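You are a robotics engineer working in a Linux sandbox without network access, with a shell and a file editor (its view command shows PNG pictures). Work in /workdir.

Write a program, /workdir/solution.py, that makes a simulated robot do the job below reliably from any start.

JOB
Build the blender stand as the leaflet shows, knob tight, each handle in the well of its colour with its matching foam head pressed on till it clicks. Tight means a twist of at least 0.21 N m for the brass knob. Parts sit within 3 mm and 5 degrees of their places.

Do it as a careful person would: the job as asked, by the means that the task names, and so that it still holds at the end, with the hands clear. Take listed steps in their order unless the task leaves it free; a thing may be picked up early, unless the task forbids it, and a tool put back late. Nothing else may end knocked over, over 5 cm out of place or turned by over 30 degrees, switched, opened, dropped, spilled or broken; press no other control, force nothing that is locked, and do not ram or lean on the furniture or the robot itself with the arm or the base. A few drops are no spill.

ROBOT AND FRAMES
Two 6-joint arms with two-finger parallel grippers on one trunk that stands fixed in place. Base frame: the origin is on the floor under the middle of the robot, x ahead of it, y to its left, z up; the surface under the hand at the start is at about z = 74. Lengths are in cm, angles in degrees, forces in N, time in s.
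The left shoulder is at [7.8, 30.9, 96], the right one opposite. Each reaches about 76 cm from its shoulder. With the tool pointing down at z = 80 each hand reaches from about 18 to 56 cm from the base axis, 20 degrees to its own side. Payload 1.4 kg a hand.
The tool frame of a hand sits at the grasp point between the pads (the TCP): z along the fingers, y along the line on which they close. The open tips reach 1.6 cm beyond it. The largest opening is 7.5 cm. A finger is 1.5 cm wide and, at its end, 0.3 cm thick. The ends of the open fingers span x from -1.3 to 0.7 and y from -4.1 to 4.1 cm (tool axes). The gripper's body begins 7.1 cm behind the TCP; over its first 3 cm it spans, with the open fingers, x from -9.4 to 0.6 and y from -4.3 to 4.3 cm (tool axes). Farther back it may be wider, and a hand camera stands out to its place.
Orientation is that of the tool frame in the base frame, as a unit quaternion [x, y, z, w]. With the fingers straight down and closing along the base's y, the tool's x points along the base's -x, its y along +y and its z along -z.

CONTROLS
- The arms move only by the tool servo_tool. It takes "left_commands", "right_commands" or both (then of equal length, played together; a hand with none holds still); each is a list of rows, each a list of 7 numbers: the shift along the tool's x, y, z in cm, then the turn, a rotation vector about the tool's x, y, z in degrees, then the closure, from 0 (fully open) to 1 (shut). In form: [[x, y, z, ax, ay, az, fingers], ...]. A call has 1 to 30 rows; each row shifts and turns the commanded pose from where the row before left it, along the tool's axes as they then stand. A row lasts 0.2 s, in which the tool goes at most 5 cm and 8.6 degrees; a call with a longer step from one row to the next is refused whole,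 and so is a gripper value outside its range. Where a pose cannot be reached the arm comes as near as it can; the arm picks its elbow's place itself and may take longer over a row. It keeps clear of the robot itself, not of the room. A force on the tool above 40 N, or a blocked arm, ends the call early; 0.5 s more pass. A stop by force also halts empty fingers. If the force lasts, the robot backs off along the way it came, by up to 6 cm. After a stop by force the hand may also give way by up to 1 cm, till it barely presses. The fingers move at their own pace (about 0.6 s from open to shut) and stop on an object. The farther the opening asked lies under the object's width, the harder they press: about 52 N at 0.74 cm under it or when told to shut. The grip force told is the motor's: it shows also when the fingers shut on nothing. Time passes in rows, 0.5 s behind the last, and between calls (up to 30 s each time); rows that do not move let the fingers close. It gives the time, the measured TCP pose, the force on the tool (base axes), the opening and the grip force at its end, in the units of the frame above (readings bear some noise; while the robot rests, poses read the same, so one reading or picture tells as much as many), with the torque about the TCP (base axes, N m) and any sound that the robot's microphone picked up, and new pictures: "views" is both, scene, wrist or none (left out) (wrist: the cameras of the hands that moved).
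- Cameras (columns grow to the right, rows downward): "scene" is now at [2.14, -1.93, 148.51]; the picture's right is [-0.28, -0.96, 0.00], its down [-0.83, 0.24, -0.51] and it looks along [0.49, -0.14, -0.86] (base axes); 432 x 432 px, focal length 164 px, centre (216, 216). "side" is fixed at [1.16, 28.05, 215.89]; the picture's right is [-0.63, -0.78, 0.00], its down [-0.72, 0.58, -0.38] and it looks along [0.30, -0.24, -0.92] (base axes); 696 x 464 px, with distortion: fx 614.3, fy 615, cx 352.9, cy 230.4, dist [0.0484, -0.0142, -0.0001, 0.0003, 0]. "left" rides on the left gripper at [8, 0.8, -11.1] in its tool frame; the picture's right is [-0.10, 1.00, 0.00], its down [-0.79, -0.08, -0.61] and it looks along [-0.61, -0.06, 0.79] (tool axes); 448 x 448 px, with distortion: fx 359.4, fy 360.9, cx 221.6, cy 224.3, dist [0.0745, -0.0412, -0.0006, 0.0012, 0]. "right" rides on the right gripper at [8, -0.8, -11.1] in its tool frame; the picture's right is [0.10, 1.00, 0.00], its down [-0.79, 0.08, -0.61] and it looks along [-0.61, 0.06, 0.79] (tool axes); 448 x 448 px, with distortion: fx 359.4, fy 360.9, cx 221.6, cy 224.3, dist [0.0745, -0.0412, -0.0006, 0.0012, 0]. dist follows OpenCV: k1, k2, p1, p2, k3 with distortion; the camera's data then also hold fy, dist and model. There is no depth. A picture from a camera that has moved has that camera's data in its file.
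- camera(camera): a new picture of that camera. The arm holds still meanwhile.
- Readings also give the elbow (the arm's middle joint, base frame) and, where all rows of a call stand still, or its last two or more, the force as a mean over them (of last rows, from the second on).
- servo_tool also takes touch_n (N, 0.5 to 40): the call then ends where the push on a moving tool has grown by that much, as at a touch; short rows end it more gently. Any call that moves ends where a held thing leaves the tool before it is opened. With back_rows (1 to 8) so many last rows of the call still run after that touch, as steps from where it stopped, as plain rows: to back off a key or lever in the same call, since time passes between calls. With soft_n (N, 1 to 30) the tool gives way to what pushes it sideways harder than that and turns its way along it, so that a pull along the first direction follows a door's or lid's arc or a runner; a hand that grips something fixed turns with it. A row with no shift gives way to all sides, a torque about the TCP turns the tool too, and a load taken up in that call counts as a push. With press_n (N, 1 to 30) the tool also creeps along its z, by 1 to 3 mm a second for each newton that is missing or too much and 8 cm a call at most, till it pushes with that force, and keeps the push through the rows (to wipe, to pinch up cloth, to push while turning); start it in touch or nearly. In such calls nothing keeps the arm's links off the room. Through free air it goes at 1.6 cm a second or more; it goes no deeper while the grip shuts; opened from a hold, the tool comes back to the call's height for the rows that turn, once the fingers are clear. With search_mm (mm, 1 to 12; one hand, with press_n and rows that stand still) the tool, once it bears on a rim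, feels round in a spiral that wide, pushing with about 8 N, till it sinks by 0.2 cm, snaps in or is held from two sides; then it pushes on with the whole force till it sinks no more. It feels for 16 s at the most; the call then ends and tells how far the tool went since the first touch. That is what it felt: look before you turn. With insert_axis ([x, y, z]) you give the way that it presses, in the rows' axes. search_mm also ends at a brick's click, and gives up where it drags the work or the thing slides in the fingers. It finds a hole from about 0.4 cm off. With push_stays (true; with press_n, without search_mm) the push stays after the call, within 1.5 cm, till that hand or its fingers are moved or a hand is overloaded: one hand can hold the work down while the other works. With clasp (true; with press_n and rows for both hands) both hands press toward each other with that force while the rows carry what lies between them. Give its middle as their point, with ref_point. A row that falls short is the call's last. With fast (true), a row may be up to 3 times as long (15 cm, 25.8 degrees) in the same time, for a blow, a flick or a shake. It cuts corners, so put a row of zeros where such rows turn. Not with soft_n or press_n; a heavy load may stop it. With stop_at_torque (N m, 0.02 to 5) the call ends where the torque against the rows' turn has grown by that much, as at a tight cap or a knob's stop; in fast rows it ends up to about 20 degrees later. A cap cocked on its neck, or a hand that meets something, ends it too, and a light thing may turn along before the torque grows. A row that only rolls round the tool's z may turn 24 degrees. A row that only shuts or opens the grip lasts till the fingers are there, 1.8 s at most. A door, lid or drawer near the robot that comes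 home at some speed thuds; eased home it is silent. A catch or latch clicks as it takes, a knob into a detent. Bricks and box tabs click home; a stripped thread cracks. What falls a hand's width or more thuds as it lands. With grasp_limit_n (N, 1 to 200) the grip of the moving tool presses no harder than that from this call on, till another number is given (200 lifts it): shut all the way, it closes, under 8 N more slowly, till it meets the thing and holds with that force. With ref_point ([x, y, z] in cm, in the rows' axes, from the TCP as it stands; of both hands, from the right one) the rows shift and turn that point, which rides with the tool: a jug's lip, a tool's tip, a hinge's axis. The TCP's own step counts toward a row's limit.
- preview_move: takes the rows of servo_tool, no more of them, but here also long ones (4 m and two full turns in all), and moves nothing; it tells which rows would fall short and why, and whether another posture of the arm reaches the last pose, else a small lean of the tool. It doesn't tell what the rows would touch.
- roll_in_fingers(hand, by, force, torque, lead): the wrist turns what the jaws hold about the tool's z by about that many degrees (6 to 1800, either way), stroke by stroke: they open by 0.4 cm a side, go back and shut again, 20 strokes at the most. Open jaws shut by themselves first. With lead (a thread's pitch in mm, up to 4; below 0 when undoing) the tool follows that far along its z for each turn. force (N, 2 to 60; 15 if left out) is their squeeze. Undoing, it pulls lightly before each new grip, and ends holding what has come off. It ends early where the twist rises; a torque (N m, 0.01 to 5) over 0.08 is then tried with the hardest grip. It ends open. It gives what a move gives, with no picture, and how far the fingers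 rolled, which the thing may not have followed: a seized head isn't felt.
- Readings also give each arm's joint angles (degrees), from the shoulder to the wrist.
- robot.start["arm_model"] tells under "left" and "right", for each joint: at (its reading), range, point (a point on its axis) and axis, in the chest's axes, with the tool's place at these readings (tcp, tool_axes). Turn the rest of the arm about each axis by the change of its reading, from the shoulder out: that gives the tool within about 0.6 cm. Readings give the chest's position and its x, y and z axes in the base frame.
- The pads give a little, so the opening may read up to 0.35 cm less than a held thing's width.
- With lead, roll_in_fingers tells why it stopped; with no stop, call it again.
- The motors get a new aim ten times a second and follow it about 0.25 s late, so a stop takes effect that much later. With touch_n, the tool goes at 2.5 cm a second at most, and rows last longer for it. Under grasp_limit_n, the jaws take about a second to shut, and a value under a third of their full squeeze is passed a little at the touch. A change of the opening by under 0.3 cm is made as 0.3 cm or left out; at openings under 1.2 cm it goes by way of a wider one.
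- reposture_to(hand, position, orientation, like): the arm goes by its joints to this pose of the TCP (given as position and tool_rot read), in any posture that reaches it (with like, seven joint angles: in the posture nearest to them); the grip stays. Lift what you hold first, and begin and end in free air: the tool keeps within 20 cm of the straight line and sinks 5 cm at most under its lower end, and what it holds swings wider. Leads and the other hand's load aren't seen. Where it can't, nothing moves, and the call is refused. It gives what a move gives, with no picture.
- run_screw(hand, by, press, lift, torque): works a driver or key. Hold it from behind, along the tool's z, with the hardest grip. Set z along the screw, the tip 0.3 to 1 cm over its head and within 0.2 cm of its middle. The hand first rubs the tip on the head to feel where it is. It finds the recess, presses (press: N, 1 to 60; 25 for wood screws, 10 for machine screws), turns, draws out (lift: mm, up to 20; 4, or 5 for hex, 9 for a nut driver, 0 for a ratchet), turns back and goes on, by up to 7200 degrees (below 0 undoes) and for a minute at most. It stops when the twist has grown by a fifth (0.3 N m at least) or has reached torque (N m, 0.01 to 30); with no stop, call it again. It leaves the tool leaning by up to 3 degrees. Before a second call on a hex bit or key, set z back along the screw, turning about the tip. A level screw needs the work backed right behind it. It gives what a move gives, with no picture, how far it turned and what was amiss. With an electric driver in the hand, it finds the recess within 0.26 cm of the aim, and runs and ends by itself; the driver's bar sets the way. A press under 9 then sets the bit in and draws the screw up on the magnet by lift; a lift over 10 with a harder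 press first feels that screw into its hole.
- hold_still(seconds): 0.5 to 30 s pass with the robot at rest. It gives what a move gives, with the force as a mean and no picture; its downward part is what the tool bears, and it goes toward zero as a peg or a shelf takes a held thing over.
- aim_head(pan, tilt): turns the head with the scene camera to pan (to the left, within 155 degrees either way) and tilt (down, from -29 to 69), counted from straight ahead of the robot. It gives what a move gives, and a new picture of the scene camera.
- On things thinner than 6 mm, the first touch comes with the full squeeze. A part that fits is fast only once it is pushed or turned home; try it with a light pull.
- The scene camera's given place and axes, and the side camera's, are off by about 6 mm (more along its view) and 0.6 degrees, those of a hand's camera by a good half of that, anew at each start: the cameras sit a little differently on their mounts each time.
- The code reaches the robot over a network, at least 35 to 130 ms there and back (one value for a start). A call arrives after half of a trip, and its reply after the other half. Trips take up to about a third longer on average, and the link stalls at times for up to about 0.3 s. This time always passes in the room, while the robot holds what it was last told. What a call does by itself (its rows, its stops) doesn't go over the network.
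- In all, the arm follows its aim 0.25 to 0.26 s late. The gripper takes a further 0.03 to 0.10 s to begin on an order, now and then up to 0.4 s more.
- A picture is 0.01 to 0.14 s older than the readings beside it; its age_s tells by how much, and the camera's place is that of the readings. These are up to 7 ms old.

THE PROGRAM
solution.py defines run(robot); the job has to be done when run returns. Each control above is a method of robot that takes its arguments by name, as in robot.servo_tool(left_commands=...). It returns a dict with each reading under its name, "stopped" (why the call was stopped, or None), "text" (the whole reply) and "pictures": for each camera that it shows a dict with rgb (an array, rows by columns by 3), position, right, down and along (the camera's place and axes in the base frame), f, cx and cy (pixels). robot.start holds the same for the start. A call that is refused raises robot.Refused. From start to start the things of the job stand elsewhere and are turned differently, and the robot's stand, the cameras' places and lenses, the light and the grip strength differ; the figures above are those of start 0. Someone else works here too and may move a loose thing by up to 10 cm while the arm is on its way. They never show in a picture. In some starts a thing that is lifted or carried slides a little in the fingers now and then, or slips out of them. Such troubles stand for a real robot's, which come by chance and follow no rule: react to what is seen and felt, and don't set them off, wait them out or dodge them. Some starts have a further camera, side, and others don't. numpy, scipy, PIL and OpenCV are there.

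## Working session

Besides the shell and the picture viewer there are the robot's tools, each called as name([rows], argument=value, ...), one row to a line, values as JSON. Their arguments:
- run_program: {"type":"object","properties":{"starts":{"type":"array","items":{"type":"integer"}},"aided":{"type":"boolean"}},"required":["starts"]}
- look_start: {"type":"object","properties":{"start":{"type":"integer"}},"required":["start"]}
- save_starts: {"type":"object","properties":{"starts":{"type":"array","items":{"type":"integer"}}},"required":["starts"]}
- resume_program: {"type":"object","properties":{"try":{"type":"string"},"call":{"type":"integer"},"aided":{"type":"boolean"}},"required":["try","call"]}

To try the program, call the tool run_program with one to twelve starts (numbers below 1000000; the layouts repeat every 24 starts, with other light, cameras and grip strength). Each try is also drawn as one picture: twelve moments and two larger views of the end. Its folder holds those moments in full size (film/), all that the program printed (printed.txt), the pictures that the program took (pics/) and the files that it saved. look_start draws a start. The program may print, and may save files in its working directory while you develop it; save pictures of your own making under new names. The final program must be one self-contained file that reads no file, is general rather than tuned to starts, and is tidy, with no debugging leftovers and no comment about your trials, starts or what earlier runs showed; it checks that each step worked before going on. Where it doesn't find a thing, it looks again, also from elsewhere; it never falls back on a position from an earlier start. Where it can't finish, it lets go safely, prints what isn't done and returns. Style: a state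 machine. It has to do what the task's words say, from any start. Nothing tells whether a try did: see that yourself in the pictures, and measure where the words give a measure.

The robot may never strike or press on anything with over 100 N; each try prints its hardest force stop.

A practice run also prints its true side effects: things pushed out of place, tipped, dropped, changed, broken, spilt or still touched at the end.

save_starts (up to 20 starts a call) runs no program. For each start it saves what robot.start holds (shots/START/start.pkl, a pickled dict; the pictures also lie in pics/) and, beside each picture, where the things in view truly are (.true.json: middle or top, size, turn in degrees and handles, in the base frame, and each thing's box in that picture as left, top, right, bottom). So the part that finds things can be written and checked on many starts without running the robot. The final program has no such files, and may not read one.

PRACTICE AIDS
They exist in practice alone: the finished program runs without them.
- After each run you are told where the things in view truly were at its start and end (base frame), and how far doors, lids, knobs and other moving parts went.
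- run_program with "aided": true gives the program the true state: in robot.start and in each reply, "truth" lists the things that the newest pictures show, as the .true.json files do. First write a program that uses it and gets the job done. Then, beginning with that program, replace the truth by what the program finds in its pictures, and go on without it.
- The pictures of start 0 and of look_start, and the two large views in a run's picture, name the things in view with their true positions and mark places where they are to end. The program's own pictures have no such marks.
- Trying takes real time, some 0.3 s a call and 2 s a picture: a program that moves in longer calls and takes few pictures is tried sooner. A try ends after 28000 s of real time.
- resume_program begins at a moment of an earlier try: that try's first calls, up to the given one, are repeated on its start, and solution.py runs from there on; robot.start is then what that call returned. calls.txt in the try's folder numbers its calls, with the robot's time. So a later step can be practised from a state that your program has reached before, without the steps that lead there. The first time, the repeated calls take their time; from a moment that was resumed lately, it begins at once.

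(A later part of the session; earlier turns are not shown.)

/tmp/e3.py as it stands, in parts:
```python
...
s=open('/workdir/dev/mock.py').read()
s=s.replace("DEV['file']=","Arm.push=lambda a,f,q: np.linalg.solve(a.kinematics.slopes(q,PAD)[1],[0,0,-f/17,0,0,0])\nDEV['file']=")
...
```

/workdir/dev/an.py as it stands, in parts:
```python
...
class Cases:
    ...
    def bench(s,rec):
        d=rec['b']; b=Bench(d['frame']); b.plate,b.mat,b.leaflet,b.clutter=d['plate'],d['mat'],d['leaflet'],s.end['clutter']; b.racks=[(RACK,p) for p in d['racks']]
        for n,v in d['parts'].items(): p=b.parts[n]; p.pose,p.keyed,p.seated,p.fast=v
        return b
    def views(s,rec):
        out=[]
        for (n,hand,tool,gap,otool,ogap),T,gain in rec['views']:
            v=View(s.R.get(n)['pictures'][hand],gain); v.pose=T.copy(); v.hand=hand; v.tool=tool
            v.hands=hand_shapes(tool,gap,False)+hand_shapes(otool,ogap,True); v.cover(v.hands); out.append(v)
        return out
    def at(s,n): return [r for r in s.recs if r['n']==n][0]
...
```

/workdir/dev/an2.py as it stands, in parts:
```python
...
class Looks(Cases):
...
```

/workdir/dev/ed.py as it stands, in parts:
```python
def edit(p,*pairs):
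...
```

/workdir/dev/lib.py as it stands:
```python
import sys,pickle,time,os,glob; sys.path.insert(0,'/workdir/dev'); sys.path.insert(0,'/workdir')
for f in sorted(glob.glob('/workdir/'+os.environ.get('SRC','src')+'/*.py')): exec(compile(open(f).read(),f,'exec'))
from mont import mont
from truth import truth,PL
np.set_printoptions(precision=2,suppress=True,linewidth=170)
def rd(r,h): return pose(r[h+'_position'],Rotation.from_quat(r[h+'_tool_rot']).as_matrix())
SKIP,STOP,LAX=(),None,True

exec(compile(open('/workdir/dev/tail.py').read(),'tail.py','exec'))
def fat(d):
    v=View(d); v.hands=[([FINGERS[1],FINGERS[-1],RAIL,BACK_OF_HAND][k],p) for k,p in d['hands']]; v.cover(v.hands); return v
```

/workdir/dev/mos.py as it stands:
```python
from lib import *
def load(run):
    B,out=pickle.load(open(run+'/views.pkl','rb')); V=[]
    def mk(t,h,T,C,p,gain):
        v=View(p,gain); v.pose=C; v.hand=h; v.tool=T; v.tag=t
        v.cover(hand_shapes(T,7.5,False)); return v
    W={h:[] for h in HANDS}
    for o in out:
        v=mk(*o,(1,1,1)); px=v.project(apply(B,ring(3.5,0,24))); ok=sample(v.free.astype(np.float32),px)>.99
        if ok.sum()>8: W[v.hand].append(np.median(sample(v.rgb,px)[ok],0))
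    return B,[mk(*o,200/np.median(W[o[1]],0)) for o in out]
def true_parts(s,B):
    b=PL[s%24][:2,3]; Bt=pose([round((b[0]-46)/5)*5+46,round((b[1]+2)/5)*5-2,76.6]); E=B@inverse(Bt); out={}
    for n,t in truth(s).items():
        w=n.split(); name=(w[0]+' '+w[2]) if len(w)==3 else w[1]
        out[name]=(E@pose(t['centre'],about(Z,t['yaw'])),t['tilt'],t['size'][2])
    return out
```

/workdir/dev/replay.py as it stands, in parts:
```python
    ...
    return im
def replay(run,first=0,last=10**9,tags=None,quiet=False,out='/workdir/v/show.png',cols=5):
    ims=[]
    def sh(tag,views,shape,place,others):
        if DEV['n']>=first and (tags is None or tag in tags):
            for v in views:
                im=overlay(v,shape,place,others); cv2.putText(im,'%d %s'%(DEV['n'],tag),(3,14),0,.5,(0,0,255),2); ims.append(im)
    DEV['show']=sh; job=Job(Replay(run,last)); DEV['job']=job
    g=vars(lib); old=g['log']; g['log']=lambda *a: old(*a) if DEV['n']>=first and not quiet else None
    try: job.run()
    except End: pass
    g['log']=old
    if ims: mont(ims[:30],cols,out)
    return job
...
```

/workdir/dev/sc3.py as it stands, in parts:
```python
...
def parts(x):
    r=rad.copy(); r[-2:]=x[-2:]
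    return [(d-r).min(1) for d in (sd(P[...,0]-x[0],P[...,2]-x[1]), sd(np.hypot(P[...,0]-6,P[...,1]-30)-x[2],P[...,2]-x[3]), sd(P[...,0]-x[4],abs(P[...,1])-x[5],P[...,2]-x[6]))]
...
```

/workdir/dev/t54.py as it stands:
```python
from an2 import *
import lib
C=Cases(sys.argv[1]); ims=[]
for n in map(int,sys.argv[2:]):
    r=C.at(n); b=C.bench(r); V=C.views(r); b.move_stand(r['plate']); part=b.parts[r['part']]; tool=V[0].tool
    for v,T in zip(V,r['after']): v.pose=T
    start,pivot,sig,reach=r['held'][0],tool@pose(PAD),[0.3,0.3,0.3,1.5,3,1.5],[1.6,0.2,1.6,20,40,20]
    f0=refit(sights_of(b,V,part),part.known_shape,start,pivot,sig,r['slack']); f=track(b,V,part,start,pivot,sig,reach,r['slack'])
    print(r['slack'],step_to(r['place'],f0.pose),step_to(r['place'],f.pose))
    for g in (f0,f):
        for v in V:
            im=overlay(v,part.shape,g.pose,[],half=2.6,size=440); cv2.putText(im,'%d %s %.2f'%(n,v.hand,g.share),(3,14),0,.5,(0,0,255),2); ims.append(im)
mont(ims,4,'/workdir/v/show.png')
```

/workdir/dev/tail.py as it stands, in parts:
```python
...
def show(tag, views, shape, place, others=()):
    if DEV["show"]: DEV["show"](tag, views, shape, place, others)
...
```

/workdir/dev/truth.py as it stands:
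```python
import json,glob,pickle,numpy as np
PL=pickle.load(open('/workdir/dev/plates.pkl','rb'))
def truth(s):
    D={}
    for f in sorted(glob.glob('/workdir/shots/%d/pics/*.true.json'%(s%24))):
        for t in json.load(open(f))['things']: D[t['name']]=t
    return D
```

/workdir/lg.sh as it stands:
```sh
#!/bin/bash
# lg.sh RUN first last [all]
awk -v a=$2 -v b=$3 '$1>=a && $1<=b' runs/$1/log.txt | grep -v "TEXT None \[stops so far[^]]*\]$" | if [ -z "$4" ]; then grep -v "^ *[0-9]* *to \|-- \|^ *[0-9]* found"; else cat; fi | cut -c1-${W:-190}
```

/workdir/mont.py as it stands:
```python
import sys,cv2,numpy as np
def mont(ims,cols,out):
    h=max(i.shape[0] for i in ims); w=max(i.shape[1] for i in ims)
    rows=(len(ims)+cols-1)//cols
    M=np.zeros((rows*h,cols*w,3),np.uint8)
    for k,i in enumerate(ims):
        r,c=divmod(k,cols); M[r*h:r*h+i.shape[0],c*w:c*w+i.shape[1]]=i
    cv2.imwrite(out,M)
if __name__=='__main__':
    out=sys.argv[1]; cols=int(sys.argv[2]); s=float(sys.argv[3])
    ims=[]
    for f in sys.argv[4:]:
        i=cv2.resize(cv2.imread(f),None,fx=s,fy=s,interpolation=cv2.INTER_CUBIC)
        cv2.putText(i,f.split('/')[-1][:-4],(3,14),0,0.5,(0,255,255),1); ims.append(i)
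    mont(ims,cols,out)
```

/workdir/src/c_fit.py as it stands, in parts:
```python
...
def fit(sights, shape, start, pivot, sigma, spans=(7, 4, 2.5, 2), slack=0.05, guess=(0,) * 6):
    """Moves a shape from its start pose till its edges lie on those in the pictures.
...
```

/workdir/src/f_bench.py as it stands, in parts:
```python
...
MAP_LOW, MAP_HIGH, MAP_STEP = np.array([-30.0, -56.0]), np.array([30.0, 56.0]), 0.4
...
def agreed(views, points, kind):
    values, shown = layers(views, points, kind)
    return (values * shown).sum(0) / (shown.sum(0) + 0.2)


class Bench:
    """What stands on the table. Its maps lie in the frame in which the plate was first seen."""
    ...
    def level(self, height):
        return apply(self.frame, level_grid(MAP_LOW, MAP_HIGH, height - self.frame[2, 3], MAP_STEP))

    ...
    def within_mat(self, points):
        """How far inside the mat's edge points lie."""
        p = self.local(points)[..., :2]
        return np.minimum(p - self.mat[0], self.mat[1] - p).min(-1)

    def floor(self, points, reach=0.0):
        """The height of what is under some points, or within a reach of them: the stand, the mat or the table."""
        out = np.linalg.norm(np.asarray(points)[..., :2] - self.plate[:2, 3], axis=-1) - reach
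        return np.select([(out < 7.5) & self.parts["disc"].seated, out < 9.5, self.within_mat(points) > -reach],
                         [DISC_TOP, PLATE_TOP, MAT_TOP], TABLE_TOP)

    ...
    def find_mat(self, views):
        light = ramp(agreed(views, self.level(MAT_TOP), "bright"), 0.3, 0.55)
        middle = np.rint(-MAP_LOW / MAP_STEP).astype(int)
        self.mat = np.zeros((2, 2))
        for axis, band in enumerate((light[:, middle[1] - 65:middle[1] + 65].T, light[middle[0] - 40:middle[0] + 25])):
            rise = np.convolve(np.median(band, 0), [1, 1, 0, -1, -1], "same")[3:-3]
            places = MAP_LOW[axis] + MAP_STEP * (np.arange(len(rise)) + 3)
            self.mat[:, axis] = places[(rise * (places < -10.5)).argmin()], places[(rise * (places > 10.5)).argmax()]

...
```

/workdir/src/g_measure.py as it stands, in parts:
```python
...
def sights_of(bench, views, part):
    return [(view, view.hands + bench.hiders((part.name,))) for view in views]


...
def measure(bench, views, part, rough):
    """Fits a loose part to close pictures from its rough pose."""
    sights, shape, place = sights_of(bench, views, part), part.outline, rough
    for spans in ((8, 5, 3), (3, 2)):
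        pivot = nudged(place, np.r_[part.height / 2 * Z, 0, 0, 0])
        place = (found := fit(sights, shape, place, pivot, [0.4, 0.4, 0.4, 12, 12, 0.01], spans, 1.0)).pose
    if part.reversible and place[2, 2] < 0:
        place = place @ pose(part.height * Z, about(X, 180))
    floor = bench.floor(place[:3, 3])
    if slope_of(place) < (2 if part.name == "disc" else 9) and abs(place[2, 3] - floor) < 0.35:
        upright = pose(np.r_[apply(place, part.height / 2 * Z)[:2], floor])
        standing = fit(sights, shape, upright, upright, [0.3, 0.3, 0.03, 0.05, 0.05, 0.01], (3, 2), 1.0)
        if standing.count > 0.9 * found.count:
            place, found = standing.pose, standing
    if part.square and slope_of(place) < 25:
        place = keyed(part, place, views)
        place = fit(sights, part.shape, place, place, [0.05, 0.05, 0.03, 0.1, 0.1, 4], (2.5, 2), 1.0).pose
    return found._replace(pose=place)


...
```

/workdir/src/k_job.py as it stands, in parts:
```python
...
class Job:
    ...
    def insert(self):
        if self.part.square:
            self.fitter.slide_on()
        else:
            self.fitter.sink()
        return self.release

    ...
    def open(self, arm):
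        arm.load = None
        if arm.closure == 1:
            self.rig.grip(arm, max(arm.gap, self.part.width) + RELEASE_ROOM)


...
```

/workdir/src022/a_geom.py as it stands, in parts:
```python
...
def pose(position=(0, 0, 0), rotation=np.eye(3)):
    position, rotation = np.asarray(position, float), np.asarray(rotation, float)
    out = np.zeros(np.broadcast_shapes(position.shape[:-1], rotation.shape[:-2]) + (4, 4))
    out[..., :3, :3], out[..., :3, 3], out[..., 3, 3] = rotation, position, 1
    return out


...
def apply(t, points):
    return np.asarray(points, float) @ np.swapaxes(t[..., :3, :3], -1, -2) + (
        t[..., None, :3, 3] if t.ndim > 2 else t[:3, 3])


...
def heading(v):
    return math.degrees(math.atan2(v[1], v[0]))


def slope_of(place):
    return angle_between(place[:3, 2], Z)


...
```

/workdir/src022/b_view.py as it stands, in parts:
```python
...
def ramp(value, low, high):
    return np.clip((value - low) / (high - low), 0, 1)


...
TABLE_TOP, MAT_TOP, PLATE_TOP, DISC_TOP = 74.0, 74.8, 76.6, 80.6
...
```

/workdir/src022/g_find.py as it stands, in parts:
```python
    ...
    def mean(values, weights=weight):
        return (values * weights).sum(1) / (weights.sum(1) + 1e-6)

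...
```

```bash
cd /workdir && python3 - <<'EOF'
import sys; sys.path.insert(0,'/workdir/dev')
from ed import edit
edit('g_measure.py',
('    floor = bench.floor(place[:3, 3])\n','    if part.square and slope_of(place) < 25'),
'''    floor = bench.floor(place[:3, 3])
    if slope_of(place) < (2 if part.name == "disc" else 12) and abs(place[2, 3] - floor) < 0.7:
        upright = pose(np.r_[apply(place, part.height / 2 * Z)[:2], floor])
        standing = fit(sights, shape, upright, upright, [0.3, 0.3, 0.15, 0.05, 0.05, 0.01], (5, 3, 2), 1.0,
                       np.r_[(place[2, 3] - floor) * Z, 0, 0, 0])
        if standing.share > 0.9 * found.share:
            place, found = standing.pose, standing
''')
EOF
cd dev;  cat /tmp/an3.txt | grep 022; python3 t56.py 022_start95 022_start90 022_start80 | cut -c1-200
```

```text
022_start95 67 1287
022_start90 94 1624
022_start80 96 1657
95 420 teal handle DIFF (array([25.36,  0.52, 75.31]), 1) -> (array([25.57,  0.45, 75.11]), 0) 0.83 93 0.75 [ 0.  0.  0. 21. 97.  0.] [1.57 1.58 1.56 0.88 0.86 1.56]
95 567 purple handle DIFF (array([25.2 ,  9.49, 75.08]), 4) -> (array([25.79,  9.3 , 74.93]), 0) 0.86 91 0.61 [ 0.  0.  0. 36. 99.  0.] [1.46 1.45 1.43 0.92 0.8  1.47]
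95 616 yellow handle DIFF (array([31.29, -0.06, 75.39]), 1) -> (array([31.4 , -0.02, 75.22]), 0) 0.91 88 0.57 [  0.   0.   0.  33. 126.   0.] [1.48 1.48 1.47 0.99 0.64 1.48]
95 718 orange handle DIFF (array([27.84, 15.51, 75.39]), 21) -> (array([24.7 , 15.41, 75.13]), 5) 0.92 107 0.59 [ 43.  40.   0.  21. 106.   5.] [0.56 0.9  0.92 1.25 0.88 1.41]
95 835 orange handle  (array([ 30.03, -15.19,  75.69]), 84) -> (array([ 30.03, -15.19,  75.69]), 84) 0.96 123 0.93 [84. 84.  2.] [1.79 1.79 0.58]
95 998 blue head DIFF (array([ 24.01, -20.7 ,  75.06]), 6) -> (array([ 23.97, -20.73,  74.93]), 0) 0.75 117 0.88 [  0.   0.   0.   0.  49. 141. 165.   0.] [1.63 1.63 1.63 1.62 1.4  1.06 1.09 1.63]
95 1035 green head DIFF (array([ 27.54, -26.29,  75.13]), 2) -> (array([ 27.53, -26.27,  75.08]), 0) 0.84 133 0.93 [0. 0. 0.] [1.77 1.77 1.77]
95 1073 purple head  (array([ 40.27, -42.79,  74.64]), 22) -> (array([ 40.27, -42.79,  74.66]), 22) 0.93 132 0.89 [22. 22. 22.] [1.72 1.72 1.71]
95 1112 yellow head DIFF (array([ 33.02, -21.06,  75.14]), 5) -> (array([ 32.97, -21.07,  75.04]), 0) 0.78 118 0.91 [0. 0. 0.] [1.69 1.69 1.69]
95 1158 pink head DIFF (array([ 26.84, -38.39,  75.21]), 3) -> (array([ 26.82, -38.41,  75.11]), 0) 0.77 124 0.85 [  0.   0.   0.  37.  41. 130. 161.   0.] [1.62 1.62 1.62 1.47 1.45 0.91 1.02 1.62]
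95 1193 orange head DIFF (array([ 26.87, -13.  ,  75.09]), 7) -> (array([ 26.87, -13.07,  74.96]), 0) 0.74 113 0.90 [  0.   0.   0.  46.  48. 143. 163.   0.] [1.64 1.64 1.64 1.45 1.37 1.02 1.04 1.64]
022_start95 cpu 29
90 62 blue head DIFF (array([ 33.78, -22.21,  74.89]), 10) -> (array([ 33.8 , -22.24,  74.9 ]), 10) 0.74 144 0.89 [ 10.  10.  10.  10.  48. 140. 163.  10.] [1.53 1.53 1.52 1.52 1.48 1.06 1.08 1.52]
90 93 green head  (array([ 31.47, -27.37,  74.98]), 5) -> (array([ 31.48, -27.38,  74.97]), 5) 0.82 143 0.92 [  5.   7.   5.  48.  47. 160. 164.   6.] [1.64 1.62 1.63 1.4  1.46 1.11 1.11 1.61]
90 155 blue head DIFF (array([ 33.12, -13.94,  74.99]), 9) -> (array([ 33.01, -13.97,  74.9 ]), 0) 0.77 116 0.90 [0. 0. 0.] [1.66 1.66 1.67]
90 319 sleeve DIFF None -> (array([57.18, 15.65, 74.63]), 0) 0.96 78 0.88 [50. 69.  0. 46. 85.  0.] [0.43 0.42 0.66 0.7  0.63 1.84]
90 718 teal handle DIFF (array([25.29, 23.66, 74.81]), 0) -> (array([25.22, 23.64, 74.97]), 0) 0.87 99 0.68 [ 0.  0.  0. 48. 91.  0.] [1.55 1.54 1.54 0.86 0.97 1.54]
90 1232 teal head  (array([ 37.72, -37.41,  74.58]), 24) -> (array([ 37.72, -37.42,  74.57]), 23) 0.89 128 0.85 [ 23.  23.  21.  42.  44. 135. 163.  21.] [1.64 1.64 1.52 1.53 1.48 1.02 1.   1.52]
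90 1278 green head DIFF (array([29.72, -6.68, 75.23]), 5) -> (array([29.68, -6.67, 75.09]), 0) 0.82 122 0.93 [0. 0. 0.] [1.75 1.75 1.75]
90 1316 purple head  (array([ 23.06, -27.18,  74.95]), 32) -> (array([ 23.04, -27.19,  74.95]), 31) 0.85 122 0.83 [ 15.  21.  14.  26.  31. 144. 165.  14.] [1.52 1.53 1.52 1.48 1.58 1.11 1.05 1.53]
90 1344 purple head DIFF (array([29.58, -7.82, 75.05]), 9) -> (array([29.5 , -7.91, 74.93]), 0) 0.81 122 0.91 [0. 0. 0.] [1.71 1.72 1.72]
90 1385 yellow head  (array([ 22.91, -11.58,  74.74]), 23) -> (array([ 22.9 , -11.58,  74.75]), 24) 0.87 124 0.88 [ 23.  24.  23.  44.  42. 162. 160.  23.] [1.63 1.65 1.61 1.46 1.42 1.02 0.99 1.61]
90 1413 yellow head DIFF (array([27.18, -9.14, 75.23]), 8) -> (array([27.15, -9.2 , 75.06]), 0) 0.73 111 0.90 [  0.   0.   0.  40.  37. 116. 163.   0.] [1.62 1.62 1.62 1.44 1.42 0.89 1.03 1.62]
90 1455 pink head  (array([ 27.07, -32.82,  75.29]), 3) -> (array([ 27.06, -32.82,  75.3 ]), 4) 0.84 132 0.87 [  4.   4.   4.  34.  42. 145. 161.   4.] [1.6  1.61 1.6  1.35 1.4  1.01 0.96 1.6 ]
90 1490 orange head  (array([ 22.57, -37.  ,  74.79]), 20) -> (array([ 22.57, -37.  ,  74.78]), 19) 0.89 125 0.90 [19. 19. 19.] [1.67 1.69 1.68]
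90 1526 red head  (array([ 33.82, -32.6 ,  74.96]), 4) -> (array([ 33.83, -32.61,  74.98]), 5) 0.77 127 0.89 [  5.   7.   7.  44.  47. 147. 164.   7.] [1.57 1.52 1.53 1.42 1.45 1.03 1.09 1.53]
90 1564 blue head DIFF (array([ 33.2 , -13.99,  75.05]), 8) -> (array([ 33.11, -14.02,  74.94]), 0) 0.74 112 0.91 [  0.   0.   0.  35.  48. 149. 164.   0.] [1.64 1.64 1.65 1.38 1.35 1.04 1.06 1.64]
022_start90 cpu 37
80 940 teal head DIFF (array([ 40.18, -20.  ,  75.07]), 10) -> (array([ 40.08, -20.04,  74.93]), 0) 0.77 117 0.89 [0. 0. 0.] [1.66 1.66 1.66]
80 1026 blue head DIFF (array([46.8 , -8.3 , 74.95]), 7) -> (array([46.73, -8.34, 74.85]), 0) 0.78 115 0.90 [0. 0. 0.] [1.68 1.68 1.68]
80 1214 pink head DIFF (array([ 43.35, -32.8 ,  75.19]), 6) -> (array([ 43.32, -32.76,  75.06]), 0) 0.84 129 0.84 [0. 0. 0.] [1.67 1.66 1.68]
80 1308 red head DIFF (array([43.08,  1.2 , 74.85]), 5) -> (array([43.  ,  1.22, 74.79]), 0) 0.73 111 0.89 [  5.   0.   0.  39.  66. 145. 170.   0.] [1.58 1.62 1.62 1.47 1.02 1.05 1.   1.62]
80 1380 teal head  (array([ 43.49, -20.11,  76.95]), 178) -> (array([ 43.47, -20.11,  76.98]), 178) 0.62 129 0.82 [ 94.  53.  29.  41.  53. 178. 178.  27.] [0.08 0.92 1.13 1.22 0.97 1.34 1.35 1.12]
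80 1412 teal head  (array([ 42.69, -21.59,  76.19]), 88) -> (array([ 42.7 , -21.58,  76.18]), 88) 0.76 135 0.94 [ 88.  88.  32.   0.  88. 129. 167.  30.] [1.59 1.6  1.04 1.05 1.6  0.73 0.69 1.03]
80 1441 teal handle  (array([67.17, 11.83, 75.51]), 83) -> (array([67.17, 11.83, 75.51]), 83) 0.91 117 0.88 [83. 83.  0.] [1.69 1.7  0.59]
80 1472 teal handle  (array([64.45, 10.21, 75.44]), 84) -> (array([64.45, 10.21, 75.44]), 84) 0.92 121 0.87 [84. 84.  0.] [1.69 1.68 0.43]
80 1503 teal handle  (array([64.5 , 10.23, 75.43]), 83) -> (array([64.5 , 10.23, 75.43]), 83) 0.88 123 0.93 [83. 83.  0.] [1.71 1.7  0.32]
80 1534 teal handle  (array([64.44, 10.38, 75.43]), 84) -> (array([64.44, 10.38, 75.43]), 84) 0.90 118 0.89 [84. 84.  0.] [1.69 1.68 0.6 ]
80 1566 teal handle  (array([62.47,  9.09, 75.45]), 84) -> (array([62.47,  9.09, 75.45]), 84) 0.98 122 0.89 [84. 84.  0.] [1.76 1.76 0.62]
80 1587 teal handle  (array([62.81,  9.39, 75.39]), 84) -> (array([62.81,  9.39, 75.39]), 84) 0.94 95 0.85 [67. 76.  9. 74. 84. 11.] [0.09 0.8  0.58 0.9  1.69 0.62]
80 1619 teal handle  (array([63.54,  9.86, 75.44]), 84) -> (array([63.54,  9.86, 75.44]), 84) 0.97 117 0.87 [84. 84.  5.] [1.74 1.74 0.57]
80 1640 teal handle  (array([63.12,  9.77, 75.47]), 84) -> (array([63.12,  9.77, 75.47]), 84) 0.96 98 0.84 [89. 86.  0. 55. 84. 16.] [0.37 0.88 0.66 0.72 1.7  0.68]
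022_start80 cpu 42
```

```bash
cd /workdir/dev; cat > t58.py <<'EOF'
from an2 import *
C=Looks(sys.argv[1]); ims=[]
for n in map(int,sys.argv[2:]):
    r=C.at(n); b=C.bench(r); V=C.views(r); part=b.parts[r['part']]; P=r['result']; S=sights_of(b,V,part)
    f=fit(S,part.shape,P,pose(apply(P,part.height/2*Z)),[.4,.4,.4,12,12,.01],(3,2),1.0); floor=b.floor(P[:3,3])
    U=pose(np.r_[apply(P,part.height/2*Z)[:2],floor]); g=fit(S,part.shape,U,U,[.3,.3,.15,.05,.05,.01],(5,3,2),1.0,np.r_[(P[2,3]-floor)*Z,0,0,0])
    print(n,floor,b.within_mat(P[:3,3]),b.mat,f.pose[:3,3],f.pose[:3,2]*57,f.share,f.count,'| upright',g.pose[:3,3],g.share,g.count)
EOF
python3 t58.py 022_start90 62 93 1455 1526
```

```text
62 74.0 -4.631149649512778 [[-21.6 -15.2]
 [ 12.8  34. ]] [ 33.79 -22.24  74.9 ] [-8.23 -4.55 56.22] 0.7397959183673469 145 | upright [ 33.73 -22.25  74.61] 0.6644736842105263 101
93 74.0 -9.824617906117304 [[-21.6 -15.2]
 [ 12.8  34. ]] [ 31.48 -27.38  74.98] [-4.04 -2.91 56.78] 0.8218390804597702 143 | upright [ 31.46 -27.38  74.75] 0.8051948051948052 124
1455 74.0 -15.323554230584683 [[-21.6 -15.2]
 [ 12.8  34. ]] [ 27.06 -32.82  75.3 ] [-1.18  3.4  56.89] 0.8407643312101911 132 | upright [ 27.11 -32.83  75.01] 0.832258064516129 129
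1526 74.0 -15.025831079447173 [[-21.6 -15.2]
 [ 12.8  34. ]] [ 33.82 -32.61  74.96] [-3.13 -2.82 56.84] 0.779874213836478 124 | upright [ 33.84 -32.62  74.74] 0.7218543046357616 109
```

```bash
cd /workdir/dev; cat > t59.py <<'EOF'
from an import *
import glob
for f in sorted(glob.glob('/workdir/an/022_start??.pkl')):
    _,end,_=pickle.load(open(f,'rb')); print(f[-6:-4],end['mat'].ravel(),end['frame'][:2,3],round(heading(end['frame'][:3,0])))
EOF
python3 t59.py; cat t3.py | head -30; ls ../sv | head -50
```

```text
77 [-21.6 -34.   12.8  34. ] [46.37 -5.88] 2
78 [-21.6 -34.4  12.8  34. ] [55.98 -1.17] 1
79 [-21.6 -34.4  12.8  34. ] [46.02  3.62] 1
80 [-21.6 -34.4  12.8  34. ] [60.76 -2.29] 0
81 [-21.6 -34.   12.8  34. ] [51.94  2.99] 0
85 [-21.6 -34.   12.8  34.4] [ 45.59 -11.94] 0
87 [-21.6 -34.4  12.8  34. ] [54.91 -2.98] -1
90 [-21.6 -15.2  12.8  34. ] [45.05 -2.51] -1
91 [-21.6 -34.   12.8  34. ] [50.59 -7.94] -1
92 [-21.6 -34.4  12.8  34. ] [50.41  1.9 ] -1
93 [-21.6 -34.4  12.8  34.4] [46.02 -7.61] -1
95 [-21.6 -34.4  12.8  34. ] [45.51 -8.3 ] -2
from mos import *
class R: pass
for s in map(int,sys.argv[1:]):
    r=R(); r.start=pickle.load(open('/workdir/shots/%d/start.pkl'%s,'rb')); rig=Rig(r)
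    b0=PL[s][:2,3]; B=pose([round((b0[0]-46)/5)*5+46,round((b0[1]+2)/5)*5-2,76.6]); b=Bench(B); b.clutter=[]
    b.mat=np.array([[-21.5,-34],[12.8,34]]); b.leaflet=B@pose([16.5,0,-2.6],about(Y,30))
    f='/workdir/runs/008_start%d/bench.pkl'%s
    if os.path.exists(f): d=pickle.load(open(f,'rb')); b.leaflet=B@inverse(d['plate'])@d['leaflet']; b.clutter=d['clutter']
    for n,(T,tilt,h) in true_parts(s,B).items():
        if n not in b.parts: continue
        p=b.parts[n]; p.keyed=tilt<25 or not p.square; R_=T[:3,:3]@about(Y,tilt if tilt>35 else 0); p.pose=pose(T[:3,3]-R_[:,2]*p.height/2,R_)
    P=Planner(rig,b); out=[]; t0=time.time()
    si=[p for p in b.parts.values() if P.shut_in(p)]
    for p in si:
        c=P.pick(p,True); c.arm.load=Load(p,inverse(c.grip)); pl,seat=P.put(c.arm,True); c.arm.load=None; out.append('EARLY %s c%.0f t%.0f'%(p.name,c.cost,angle_between((c.pose@c.grip)[:3,2],-Z))); p.pose=pose(pl[:3,3]*[1,1,0]+[0,0,74.8]) if slope_of(pl)<30 else pl; p.keyed=slope_of(pl)<30 or not p.square
    for n,p in b.parts.items():
        if p.pose is not None:
            try:
                c=P.pick(p)
                if c is None: bl=P.blocker(p); out.append('%s BLOCKED by %s'%(n,bl and bl.name)); p.pose=b.seat(p); continue
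                c.arm.load=Load(p,inverse(c.grip)); pl,seat=P.put(c.arm); c.arm.load=None
                T=c.pose@c.grip; tilt=angle_between(T[:3,2],-Z)
                if c.cost>5 or not seat: out.append('%s %s c%.0f t%.0f%s'%(n,c.arm.hand[0],c.cost,tilt,'' if seat else ' DOWN%.0f'%angle_between(pl[:3,2],Z)))
            except Trouble as e: out.append(str(e).upper())
        p.pose=b.seat(p); p.seated=True
    print(s,B[:2,3],'; '.join(out),'%.0fs'%(time.time()-t0),flush=True)
015_start13.pkl
015_start18.pkl
015_start20.pkl
015_start3.pkl
015_start7.pkl
015_start9.pkl
016_start0.pk2
016_start13.pk2
016_start18.pk2
016_start20.pk2
016_start4.pk2
016_start9.pk2
017_start15.pk2
017_start36.pk2
017_start41.pk2
017_start6.pk2
019_start48.pk2
019_start49.pk2
019_start50.pk2
019_start51.pk2
019_start52.pk2
019_start58.pk2
019_start59.pk2
019_start60.pk2
019_start62.pk2
019_start64.pk2
019_start65.pk2
019_start70.pk2
```

```bash
cd /workdir/dev; cat > t60.py <<'EOF'
from replay import *
import lib
class Done(BaseException): pass
def fm(s,views):
    light = ramp(agreed(views, s.level(MAT_TOP), "bright"), 0.3, 0.55); raw=agreed(views, s.level(MAT_TOP), "bright")
    middle = np.rint(-MAP_LOW / MAP_STEP).astype(int)
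    print(np.median(light[middle[0] - 40:middle[0] + 25],0)[::3].round(2))
    cv2.imwrite('/workdir/v/show.png',cv2.resize(np.vstack([raw,light])*255,None,fx=3,fy=3)); raise Done
Bench.find_mat=fm
try: replay('/workdir/runs/'+sys.argv[1],10**9,quiet=True)
except Done: pass
EOF
python3 t60.py 022_start90
```

```text
[0.99 0.99 1.   1.   1.   1.   1.   1.   1.   1.   1.   1.   1.   1.   1.   1.   1.   1.   0.92 0.   0.   0.   0.   0.   0.   0.   0.   0.   0.22 0.78 0.63 0.18 0.63 1.   0.81 0.   0.   0.   0.
 0.03 0.23 0.57 0.9  1.   1.   1.   1.   1.   1.   1.   1.   1.   0.94 0.7  0.18 0.   0.   0.   0.   0.   0.   0.   0.   0.   0.   0.   0.   0.   0.   0.   0.   0.   0.   0.   0.   0.11 1.   1.
 1.   1.   1.   1.   1.   1.   1.   1.   1.   1.   1.   1.   1.   1.   0.09 0.  ][ WARN:0@5.972] global loadsave.cpp:1063 imwrite_ Unsupported depth image for selected encoder is fallbacked to CV_8U.
```

View /workdir/v/show.png

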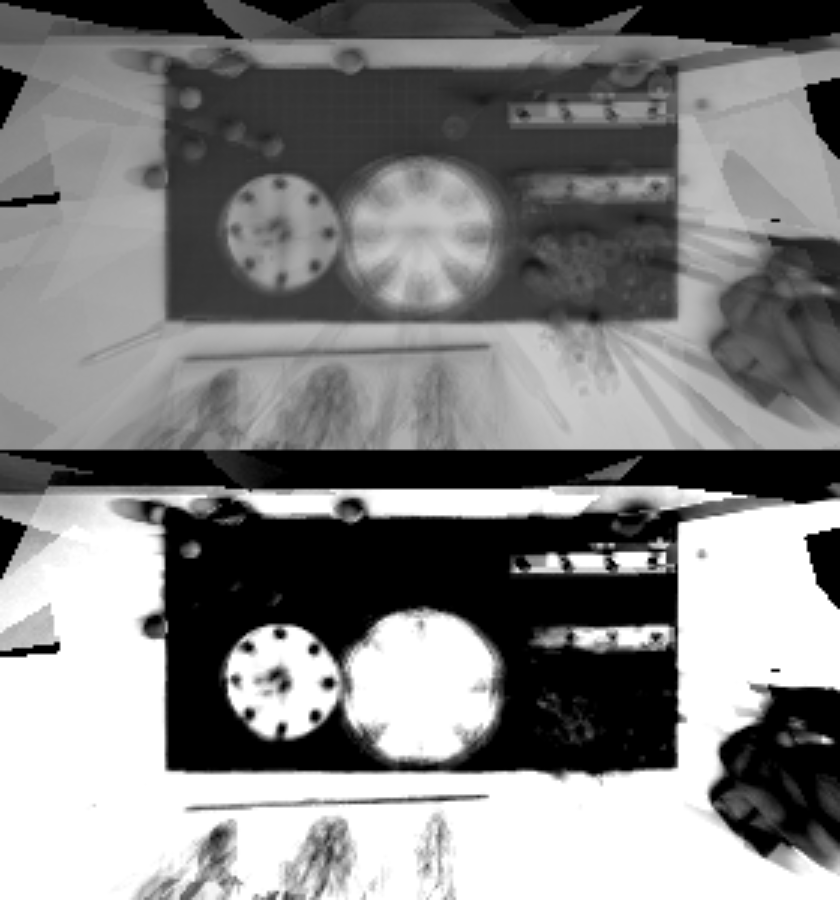

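```bash
cd /workdir && python3 - <<'EOF'
import sys; sys.path.insert(0,'/workdir/dev')
from ed import edit
edit('f_bench.py',
'np.convolve(np.median(band, 0), [1, 1, 0, -1, -1], "same")[3:-3]','np.convolve(band.mean(0), [1, 2, 2, 0, -2, -2, -1], "same")[3:-3]')
EOF
cd dev; grep -l pk2 *.py; grep -n "pk2" *.py | head; cat /tmp/an3.txt | grep 022
```

```text
sv.py
sv.py:7:        pickle.dump((bench.plate,[(v.rgb,v.gain,v.pose,v.focal,v.centre,v.dist,[([FINGERS[1],FINGERS[-1],RAIL].index(s),p) for s,p in v.hands]) for v in views]),open('/workdir/sv/%s.pk2'%run,'wb')); raise End()
sv.py:10:    B,V=pickle.load(open('/workdir/sv/%s.pk2'%run,'rb')); out=[]
022_start95 67 1287
022_start90 94 1624
022_start80 96 1657
022_start85 74 1427
```

```bash
cd /workdir/dev; cat sv.py; cat > t61.py <<'EOF'
from sv import *
import glob
for f in sorted(glob.glob('/workdir/sv/*.pk2')):
    run=f.split('/')[-1][:-4]; B,V=load(run); b=Bench(B); b.find_mat(V); print(run,b.mat.ravel(),flush=True)
EOF
python3 sv.py 022_start90; python3 t61.py
```

```text
"""sv.py RUN: saves the survey views of a run"""
from replay import *
import lib
class Stop(BaseException): pass
def grab(run):
    def ts(bench,views):
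        pickle.dump((bench.plate,[(v.rgb,v.gain,v.pose,v.focal,v.centre,v.dist,[([FINGERS[1],FINGERS[-1],RAIL].index(s),p) for s,p in v.hands]) for v in views]),open('/workdir/sv/%s.pk2'%run,'wb')); raise End()
    vars(lib)['take_stock']=ts; replay('/workdir/runs/'+run,10**9,10**9,quiet=True)
def views_of(run):
    B,V=pickle.load(open('/workdir/sv/%s.pk2'%run,'rb')); out=[]
    for rgb,gain,T,f,c,d,h in V:
        v=View(dict(rgb=rgb,right=T[:3,0],down=T[:3,1],along=T[:3,2],position=T[:3,3],f=f[0],fy=f[1],cx=c[0],cy=c[1],dist=d),gain)
        v.hands=[([FINGERS[1],FINGERS[-1],RAIL][k],p) for k,p in h]; v.cover(v.hands); out.append(v)
    return B,out
if __name__=='__main__': grab(sys.argv[1])Traceback (most recent call last):
  File "/workdir/dev/t61.py", line 4, in <module>
    run=f.split('/')[-1][:-4]; B,V=load(run); b=Bench(B); b.find_mat(V); print(run,b.mat.ravel(),flush=True)
                                   ^^^^
NameError: name 'load' is not defined. Did you mean: 'Load'?
```

```bash
cd /workdir/dev; sed -i 's/B,V=load(run)/B,V=views_of(run)/' t61.py; python3 t61.py; cd ..; time python3 dev/mock.py 5 0.1 2>&1 | tail -8
```

```text
016_start0 [-21.6 -34.4  12.8  34. ]
016_start13 [-21.6 -34.   12.8  34.4]
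016_start18 [-21.6 -34.4  12.8  34.4]
016_start20 [-21.6 -34.4  12.8  34. ]
016_start4 [-21.6 -34.4  12.8  34.4]
016_start9 [-21.6 -34.   12.8  34. ]
017_start15 [-21.6 -34.4  12.8  34.4]
017_start36 [-21.6 -34.   12.8  34. ]
017_start41 [-21.6 -34.   12.8  34.4]
017_start6 [-21.6 -34.4  12.8  34. ]
019_start48 [-21.2 -34.4  12.8  34.4]
019_start49 [-21.6 -34.4  12.8  34.4]
019_start50 [-21.6 -34.4  12.8  34.4]
019_start51 [-21.6 -34.   12.8  34. ]
019_start52 [-21.6 -34.4  12.8  34.4]
019_start58 [-21.6 -34.4  12.8  34. ]
019_start59 [-21.6 -34.4  12.8  34.4]
019_start60 [-21.6 -34.   12.8  34. ]
019_start62 [-21.6 -34.   12.8  34. ]
019_start64 [-21.6 -34.4  12.8  34.4]
019_start65 [-21.6 -34.   12.8  34.4]
019_start70 [-21.6 -34.4  12.8  34. ]
022_start90 [-21.2 -34.   12.8  34.4]
    fits = [weighed(option) for option in options]
            ~~~~~~~^^^^^^^^
  File "/workdir/src/j_scout.py", line 86, in weighed
    found = measure(bench, views, part, pose(option[1], swing(Z, option[2])))
  File "/workdir/src/g_measure.py", line 44, in measure
    standing = fit(sights, shape, upright, upright, [0.3, 0.3, 0.15, 0.05, 0.05, 0.01], (5, 3, 2), 1.0,
                   np.r_[(place[2, 3] - floor) * Z, 0, 0, 0])
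TypeError: fit() takes from 5 to 7 positional arguments but 8 were given
real	0m4.201s
user	0m4.025s
sys	0m0.167s
```

```bash
cd /workdir; cat dev/mock.py
```

```text
# kinematic mock: exercises the motion/state code with perfect vision
import mos, lib
from mos import *
import random
G=lib.__dict__
s=int(sys.argv[1]); random.seed(s); FAIL=float(sys.argv[2]) if len(sys.argv)>2 else 0
start=pickle.load(open('/workdir/shots/%d/start.pkl'%s,'rb'))
class Robot:
    class Refused(Exception): pass
    def __init__(s):
        s.start=start; s.kin={h:Kinematics(h,start['arm_model'][h]) for h in HANDS}
        s.cmd={h:rd(start,h) for h in HANDS}; s.gap={h:7.5 for h in HANDS}; s.t=0; s.job=None; s.tq=0; s.n=0; s.miss=0
    def reply(s,views=False,stopped=None,text=''):
        r={'stopped':stopped,'text':text,'t':s.t,'pictures':{}}
        for h in HANDS:
            T=s.cmd[h].copy(); F=np.array([0,0,1.5]); j=s.job; tq=0
            if j and j.fitter and j.arm.hand==h and j.arm.load:
                z=(T@j.arm.load.pose)[2,3]-j.fitter.place[2,3]
                floor=0.6-min(s.tq,2150)/3600 if j.part.kind=='knob' else 0.3 if j.part.kind=='head' and not getattr(j.part,'snapped',0) else 0
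                if s.miss and np.linalg.norm((T@j.arm.load.pose)[:2,3]-j.fitter.place[:2,3])<1: floor=j.part.entry
                if z<floor:
                    T[2,3]+=floor-z; F[2]+=17*(floor-z)
                    if j.part.kind=='head' and F[2]>11 and floor<0.4 and floor>0: j.part.snapped=1; r['text']+=' sound: snap'
                if z>j.part.entry+0.6: s.miss=random.random()<FAIL
                if j.part.kind=='knob' and s.tq>2100: tq=0.5
            q,m=s.kin[h].solve(T)
            if m<-2.2: r['text']+=' out of reach'
            a=np.zeros(7); a[[0,1,3,4,5,6]]=q*s.kin[h].sign+[0,0,0,0,90,0]
            r.update({h+'_joint angles':a,h+'_position':T[:3,3],h+'_tool_rot':Rotation.from_matrix(T[:3,:3]).as_quat(),h+'_finger_gap':s.gap[h],h+'_wrist_force':F,h+'_ft_torque':[0,0,0.08+tq]})
            if views: r['pictures'][h]=start['pictures'][h]
        return r
    def aim_head(s,**k): r=s.reply(); r['pictures']['scene']=start['pictures']['scene']; return r
    def reposture_to(s,hand,position,orientation,like): s.cmd[hand]=pose(position,Rotation.from_quat(orientation).as_matrix()); return s.reply()
    def servo_tool(s,views=None,stop_at_torque=None,**k):
        s.n+=1; stopped=None
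        for h in HANDS:
            rows=k.get(h+'_commands')
            if not rows: continue
            assert len(rows)<=30
            for row in rows:
                assert np.linalg.norm(row[:3])<=5 and np.linalg.norm(row[3:6])<=8.6 and 0<=row[6]<=1
                old=s.cmd[h]; s.cmd[h]=nudged(old,np.array(row[:6])); s.t+=0.2
                s.gap[h]=7.5*(1-row[6]) if row[6]<1 else s.job.part.width-0.1
                if row[6]==1 and s.job.part.kind=='knob' and s.job.fitter and s.job.fitter.rise()<2:
                    s.tq-=turn_of(s.cmd[h][:3,:3]@old[:3,:3].T)[2]
                    if stop_at_torque and s.tq>2102: stopped='torque'; break
        s.t+=0.6
        return s.reply(views,stopped)
b0=PL[s][:2,3]; B=pose([round((b0[0]-46)/5)*5+46,round((b0[1]+2)/5)*5-2,76.6])
def take_stock(b,views):
    b.clutter=[]; b.mat=np.array([[-21.5,-34],[12.8,34]]); b.leaflet=B@pose([16.5,0,-2.6],about(Y,30))
    for n,(T,tilt,h) in true_parts(s,B).items():
        if n not in b.parts: continue
        p=b.parts[n]; R_=T[:3,:3]@about(Y,tilt if tilt>35 else 0); p.pose=pose(T[:3,3]-R_[:,2]*p.height/2,R_)
    for p in b.parts.values():
        if p.pose is None: p.pose=pose(Planner(rob.job.rig,b).free_spots(p)[0])
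def fit(sights,shape,start,pivot,sigma,spans=0,slack=0.05):
    assert len(np.ones(len(sights))*slack)==len(sights)
    return Fit(start,1.0,200,np.eye(6)*1e-4)
G.update(take_stock=take_stock,fit=fit,spot_plate=lambda *a:(B,8),sight_plate=lambda *a:None,calibrate=lambda *a:B,
  likeness=lambda v,p,f,a:np.ones(len(f)),keyed=lambda p,pl,v:pl,bore_seen=lambda *a:True,
  polish=lambda b,v,p,f,a,s:(1,f,a),search_at=lambda b,v,p,seed,sl:(1,p.pose[:3,3],p.pose[:3,2]) if p.pose is not None else (1,seed,Z))
Arm.push=lambda a,f,q: np.linalg.solve(a.kinematics.slopes(q,PAD)[1],[0,0,-f/17,0,0,0])
DEV['file']=open('/tmp/mock%d.txt'%s,'w')
rob=Robot(); job=Job(rob); rob.job=job
G['print']=lambda *a,**k: __builtins__.print(*a,**k) if k else (log('PRINT',*a),__builtins__.print(*a))
t0=time.time(); job.run(); __builtins__.print('sim',rob.t,'calls',rob.n,'cpu',time.time()-t0)
if len(sys.argv)>3: exec(open(sys.argv[3]).read())
```

```bash
cd /workdir; sed -i 's/def fit(sights,shape,start,pivot,sigma,spans=0,slack=0.05):/def fit(sights,shape,start,pivot,sigma,spans=0,slack=0.05,guess=0):/' dev/mock.py; time python3 dev/mock.py 5 0.1 2>&1 | tail -8; cd dev; python3 t53.py 022_start80 022_start85; cat /tmp/an3.txt | grep 022
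```

```text
Trouble: the spacer doesn't go into its place.
Trouble: the sleeve doesn't go into its place.
The stand is built.
sim 1923.0000000001519 calls 1200 cpu 30.010557889938354
80 1011 approach blue head 0.00/0 -> 0.00/0   ['0.00/0 -0.01', '0.00/0 -0.01'] 0.1s
80 1040 heft blue head 0.72/38 -> 0.72/38   ['0.78/40 0.81', '0.79/41 0.77'] 0.3s
80 1122 heft purple head 0.70/35 -> 0.70/35   ['0.68/34 0.75', '0.72/36 0.75'] 0.3s
80 1385 approach teal head 0.71/98 -> 0.71/98   ['0.71/99 0.89', '0.71/99 0.89'] 0.3s
80 232 sight knob 0.62/61 -> 0.62/61   ['0.90/45 0.80', '0.61/51 0.81'] 0.3s
80 985 sight teal head 0.00/0 -> 0.00/0   ['0.00/0 0.68', '0.00/0 0.44'] 0.2s
80 1140 sight purple head 0.47/37 -> 0.72/44 CHANGED [ 0.34 -0.04  0.91 -1.1   4.88 -0.79] ['0.72/44 0.73', '0.43/18 0.68'] 0.6s
80 1272 sight orange head 0.72/68 -> 0.72/68   ['0.73/71 0.83', '0.75/71 0.82'] 0.6s
80 1287 sight orange head 0.69/72 -> 0.69/72   ['0.68/71 0.84', '0.69/72 0.81'] 0.6s
85 429 heft teal handle 0.67/60 -> 0.67/60   ['0.49/41 0.58', '0.60/43 0.62'] 0.2s
85 654 approach blue handle 0.68/63 -> 0.68/63   ['0.68/63 0.78', '0.71/66 0.78'] 0.2s
85 771 heft purple handle 0.69/60 -> 0.78/68 CHANGED [ 0.19  0.24 -0.47 -1.25  0.2   7.1 ] ['0.61/40 0.58', '0.78/68 0.61'] 0.3s
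85 612 sight green handle 0.70/101 -> 0.80/114 CHANGED [-0.05 -0.12  0.02  0.72  0.47  4.4 ] ['0.80/114 0.62', '0.52/77 0.60'] 0.5s
85 631 sight green handle 0.66/55 -> 0.66/55   ['0.43/39 0.46', '0.31/32 0.47'] 0.5s
85 994 sight teal head 0.72/71 -> 0.72/71   ['0.72/71 0.81', '0.73/74 0.77'] 0.6s
85 1096 sight blue head 0.68/76 -> 0.68/76   ['0.65/72 0.80', '0.71/79 0.77'] 0.6s
85 1099 sight blue head 0.66/69 -> 0.66/69   ['0.66/69 0.74', '0.68/73 0.77'] 0.6s
022_start95 67 1287
022_start90 94 1624
022_start80 96 1657
022_start85 74 1427
real	0m30.390s
user	0m29.202s
sys	0m0.873s
```

```bash
cd /workdir; cp v/show.png v/a.png; W=170 ./lg.sh 022_start80 955 1012 | grep -v TEXT | head -60; W=170 ./lg.sh 022_start80 1120 1160 | head -30; W=170 ./lg.sh 022_start85 765 785 | head; cd dev; python3 t54.py 022_start80 985 1140
```

```text
 956   handle [0.09 0.07 -0.15 0.61 0.58] 0.96 47
 956   slid? [-0.17 0.04 0.25 -2.10 -7.71 -0.33] 0.00 0 was 0.00 0
 956   slid? [-0.05 -0.32 -0.12 -0.79 0.95 0.03] 0.93 27 was 0.00 0
 956   sight: change [-0.05 -0.32 -0.12 -0.79 0.95 0.03] share 0.93 27 at [-0.28 -0.25 1.81 -0.92 1.42 0.31] [0.10 0.10]
 960   handle [0.09 0.07 -0.14 0.50 0.87] 1.00 38
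 960   sight: change [0.01 -0.22 -0.05 -2.27 2.31 0.53] share 0.86 43 at [-0.12 -0.31 0.71 -2.21 2.41 0.40] [0.10 0.10]
 960 PRINT Trouble: the teal head or the stand has shifted.
 962 held [0.07 0.38 0.18 -0.13 0.12 0.15] share 0.80 12 gap 2.58
 962 put True [66.82 -2.60 83.94] slope 0.00 angles [27.62 58.92 60.31 6.80 17.30 19.91] tilt 55.84
 964 observer -64.53 [-13.04 22.59 6.99]
 968   handle [0.08 0.08 -0.14 0.32 0.11] 0.87 40
 968   sight: change [-0.10 -0.14 0.04 -1.09 -0.92 -0.20] share 0.95 36 at [-0.08 -0.22 2.57 -0.89 -1.34 -0.21] [0.10 0.10]
 974   handle [0.08 0.08 -0.14 0.59 0.41] 0.93 39
 974   sight: change [0.03 -0.23 -0.08 0.98 1.21 0.08] share 0.90 37 at [0.03 -0.24 1.10 1.06 1.12 -0.14] [0.10 0.10]
 982    press 4 [0.26 -0.14 0.00 -0.40 -1.14 -0.43] F [3.63 2.01 8.60] gap 2.58 rise 0.15
 983    press 8 [0.19 -0.11 -0.22 -0.46 -0.38 -0.35] F [-8.86 -4.67 10.39] gap 2.58 rise -0.04
 984    press 12 [0.13 0.02 -0.38 -0.32 -0.27 -0.33] F [-3.93 -2.29 13.97] gap 2.58 rise -0.11
 985   stand sought 0.47 64 [1.00 3.46] [[0.15 20 [3.55 -10.59 0.01 -0.00 -0.00 3.24]]]
 985   handle [0.09 0.08 -0.09 -0.36 1.68] 0.64 7
 985   slid? [1.25 -0.33 -0.12 -10.70 -38.27 -4.57] 0.00 0 was 0.00 0
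 985   slid? [0.83 -0.16 -0.63 -6.42 -22.96 -2.74] 0.00 0 was 0.00 0
 986 PRINT Trouble: the teal head isn't in the hand as it should be.
 987 put False [47.54 5.32 74.93] slope 5.00 angles [38.97 46.50 106.07 -23.54 -4.48 4.79] tilt 51.12
1006 inspect blue head [47.99 -16.29 74.80] slope 0.00 yaw 0.00 share 0.77 110 like 0.90 [0.00 0.00 0.00 43.19 67.76 141.75 163.37] [1.67 1.66 1.68 1.53 1.37 1.12 1.12]
1006 pick left cost 3.93 angles [-47.40 62.58 68.49 3.96 1.84 1.84] tilt 45.00
1011 hover [0.00 0.00 0.00] share 0.00 0
1011 PRINT Trouble: the blue head isn't where it was.
1120 grasp: miss [-0.11 -0.01 -0.06 -0.15 -0.22 -0.08] gap 2.62 of 2.79 force [-2.64 0.10 2.79] moved [-0.12 0.00 0.07 0.03 -0.12 0.03] sag [-0.15 0.54 -0.47 -0.29 -0.13 
1122 held [0.12 0.00 -0.09 -0.60 -0.65 0.27] share 0.70 35 gap 2.62
1122 put True [60.89 3.97 83.94] slope 0.00 angles [34.57 63.67 43.78 30.24 14.16 15.74] tilt 44.19
1123 observer -52.65 [-23.44 17.99 5.21]
1127   handle [-0.05 -0.01 -0.12 -0.45 0.80] 0.78 73
1127   sight: change [0.14 0.03 -0.31 -0.19 1.60 0.25] share 0.74 54 at [-0.01 -0.13 1.72 -0.06 1.91 0.00] [0.10 0.10]
1130   stand moved [-0.28 0.19 -0.00 -0.00 -0.00 0.37] 0.85 206
1130   handle [-0.01 0.03 -0.15 -0.07 0.40] 0.91 67
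1130   sight: change [-0.15 0.00 -0.04 0.38 0.42 0.49] share 0.73 73 at [-0.05 -0.31 0.79 0.44 0.42 -0.04] [0.10 0.10]
1137    press 4 [0.66 -0.08 0.28 0.28 -1.63 -0.43] F [-6.84 -4.55 7.09] gap 2.62 rise 0.40
1138    press 8 [0.64 -0.01 0.11 0.18 -1.65 -0.45] F [-4.46 -3.25 10.17] gap 2.62 rise 0.29
1139    press 12 [0.59 -0.05 -0.08 0.05 -1.62 -0.52] F [0.61 0.84 14.24] gap 2.60 rise 0.19
1140   handle [0.01 0.05 -0.04 -0.14 2.74] 0.86 36
1140   slid? [-0.29 0.05 -2.23 1.73 15.91 0.14] 0.00 0 was 0.18 14
1140   slid? [-1.31 0.15 1.10 0.17 13.53 0.26] 0.55 36 was 0.18 14
1141 PRINT Trouble: the purple head isn't in the hand as it should be.
1143 held [-0.03 -0.08 0.33 -0.56 6.21 0.01] share 0.80 28 gap 2.60
1143 put True [60.58 4.17 83.94] slope 0.00 angles [35.58 55.04 65.46 9.06 16.46 15.35] tilt 52.36
1145 observer -53.11 [-25.78 19.78 5.73]
1149   handle [0.02 0.08 -0.11 -0.13 -0.21] 0.84 74
1149   sight: change [-0.06 0.16 -0.13 -1.25 0.30 -0.65] share 0.88 64 at [-0.08 0.09 1.99 -1.35 0.31 -0.56] [0.10 0.10]
1153   handle [0.03 0.10 -0.14 0.43 -0.24] 0.87 74
1153   sight: change [-0.03 0.17 0.12 0.74 0.27 -0.96] share 0.78 50 at [0.03 0.25 1.39 0.83 0.17 -0.65] [0.10 0.10]
 769 grasp: miss [0.01 0.02 0.04 0.19 0.21 0.05] gap 2.43 of 2.50 force [-3.71 -5.42 1.83] moved [-0.03 -0.02 0.06 0.05 -0.00 -0.01] sag [-0.19 -0.31 0.71 -0.75 -0.06 -0.
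 771 held [0.16 0.19 -0.35 -0.54 -0.31 0.34] share 0.69 60 gap 2.43
 771 put True [45.63 -5.65 76.15] slope 0.00 angles [29.83 38.63 83.67 40.15 -10.82 -28.86] tilt 20.53
 772 observer -103.76 [-20.13 15.45 9.23]
 777   sight: change [-0.15 -0.09 -0.05 -0.13 1.21 -0.62] share 0.78 111 at [-0.24 -0.13 5.81 -0.23 1.03 -0.70] [0.10 0.10]
 781   sight: change [0.03 -0.01 -0.04 -0.01 0.22 -0.05] share 0.78 111 at [0.06 -0.06 4.93 0.11 0.14 -0.05] [0.10 0.10]
   0   sought [0.00 0.00 0.00 0.00 0.00 0.00] 0.00 0 was 0.00 0 0.68
   0   sought [0.00 0.00 0.00 0.00 0.00 0.00] 0.00 0 was 0.00 0 0.44
[4.0, 0.1] [ 0.13  0.02 -0.38 -0.32 -0.27 -0.33] [ 0.13  0.02 -0.38 -0.32 -0.27 -0.33]
   0   sought [0.34 -0.04 0.91 -1.10 4.88 -0.79] 0.72 44 was 0.47 37 0.73
   0   sought [-0.15 -0.13 -1.84 -9.40 -16.88 -1.17] 0.43 18 was 0.72 44 0.68
[0.1, 0.1] [ 0.57  0.37  0.79  0.9   7.66 -0.61] [ 0.9  -0.09  0.83 -1.01  3.27 -1.32]
```

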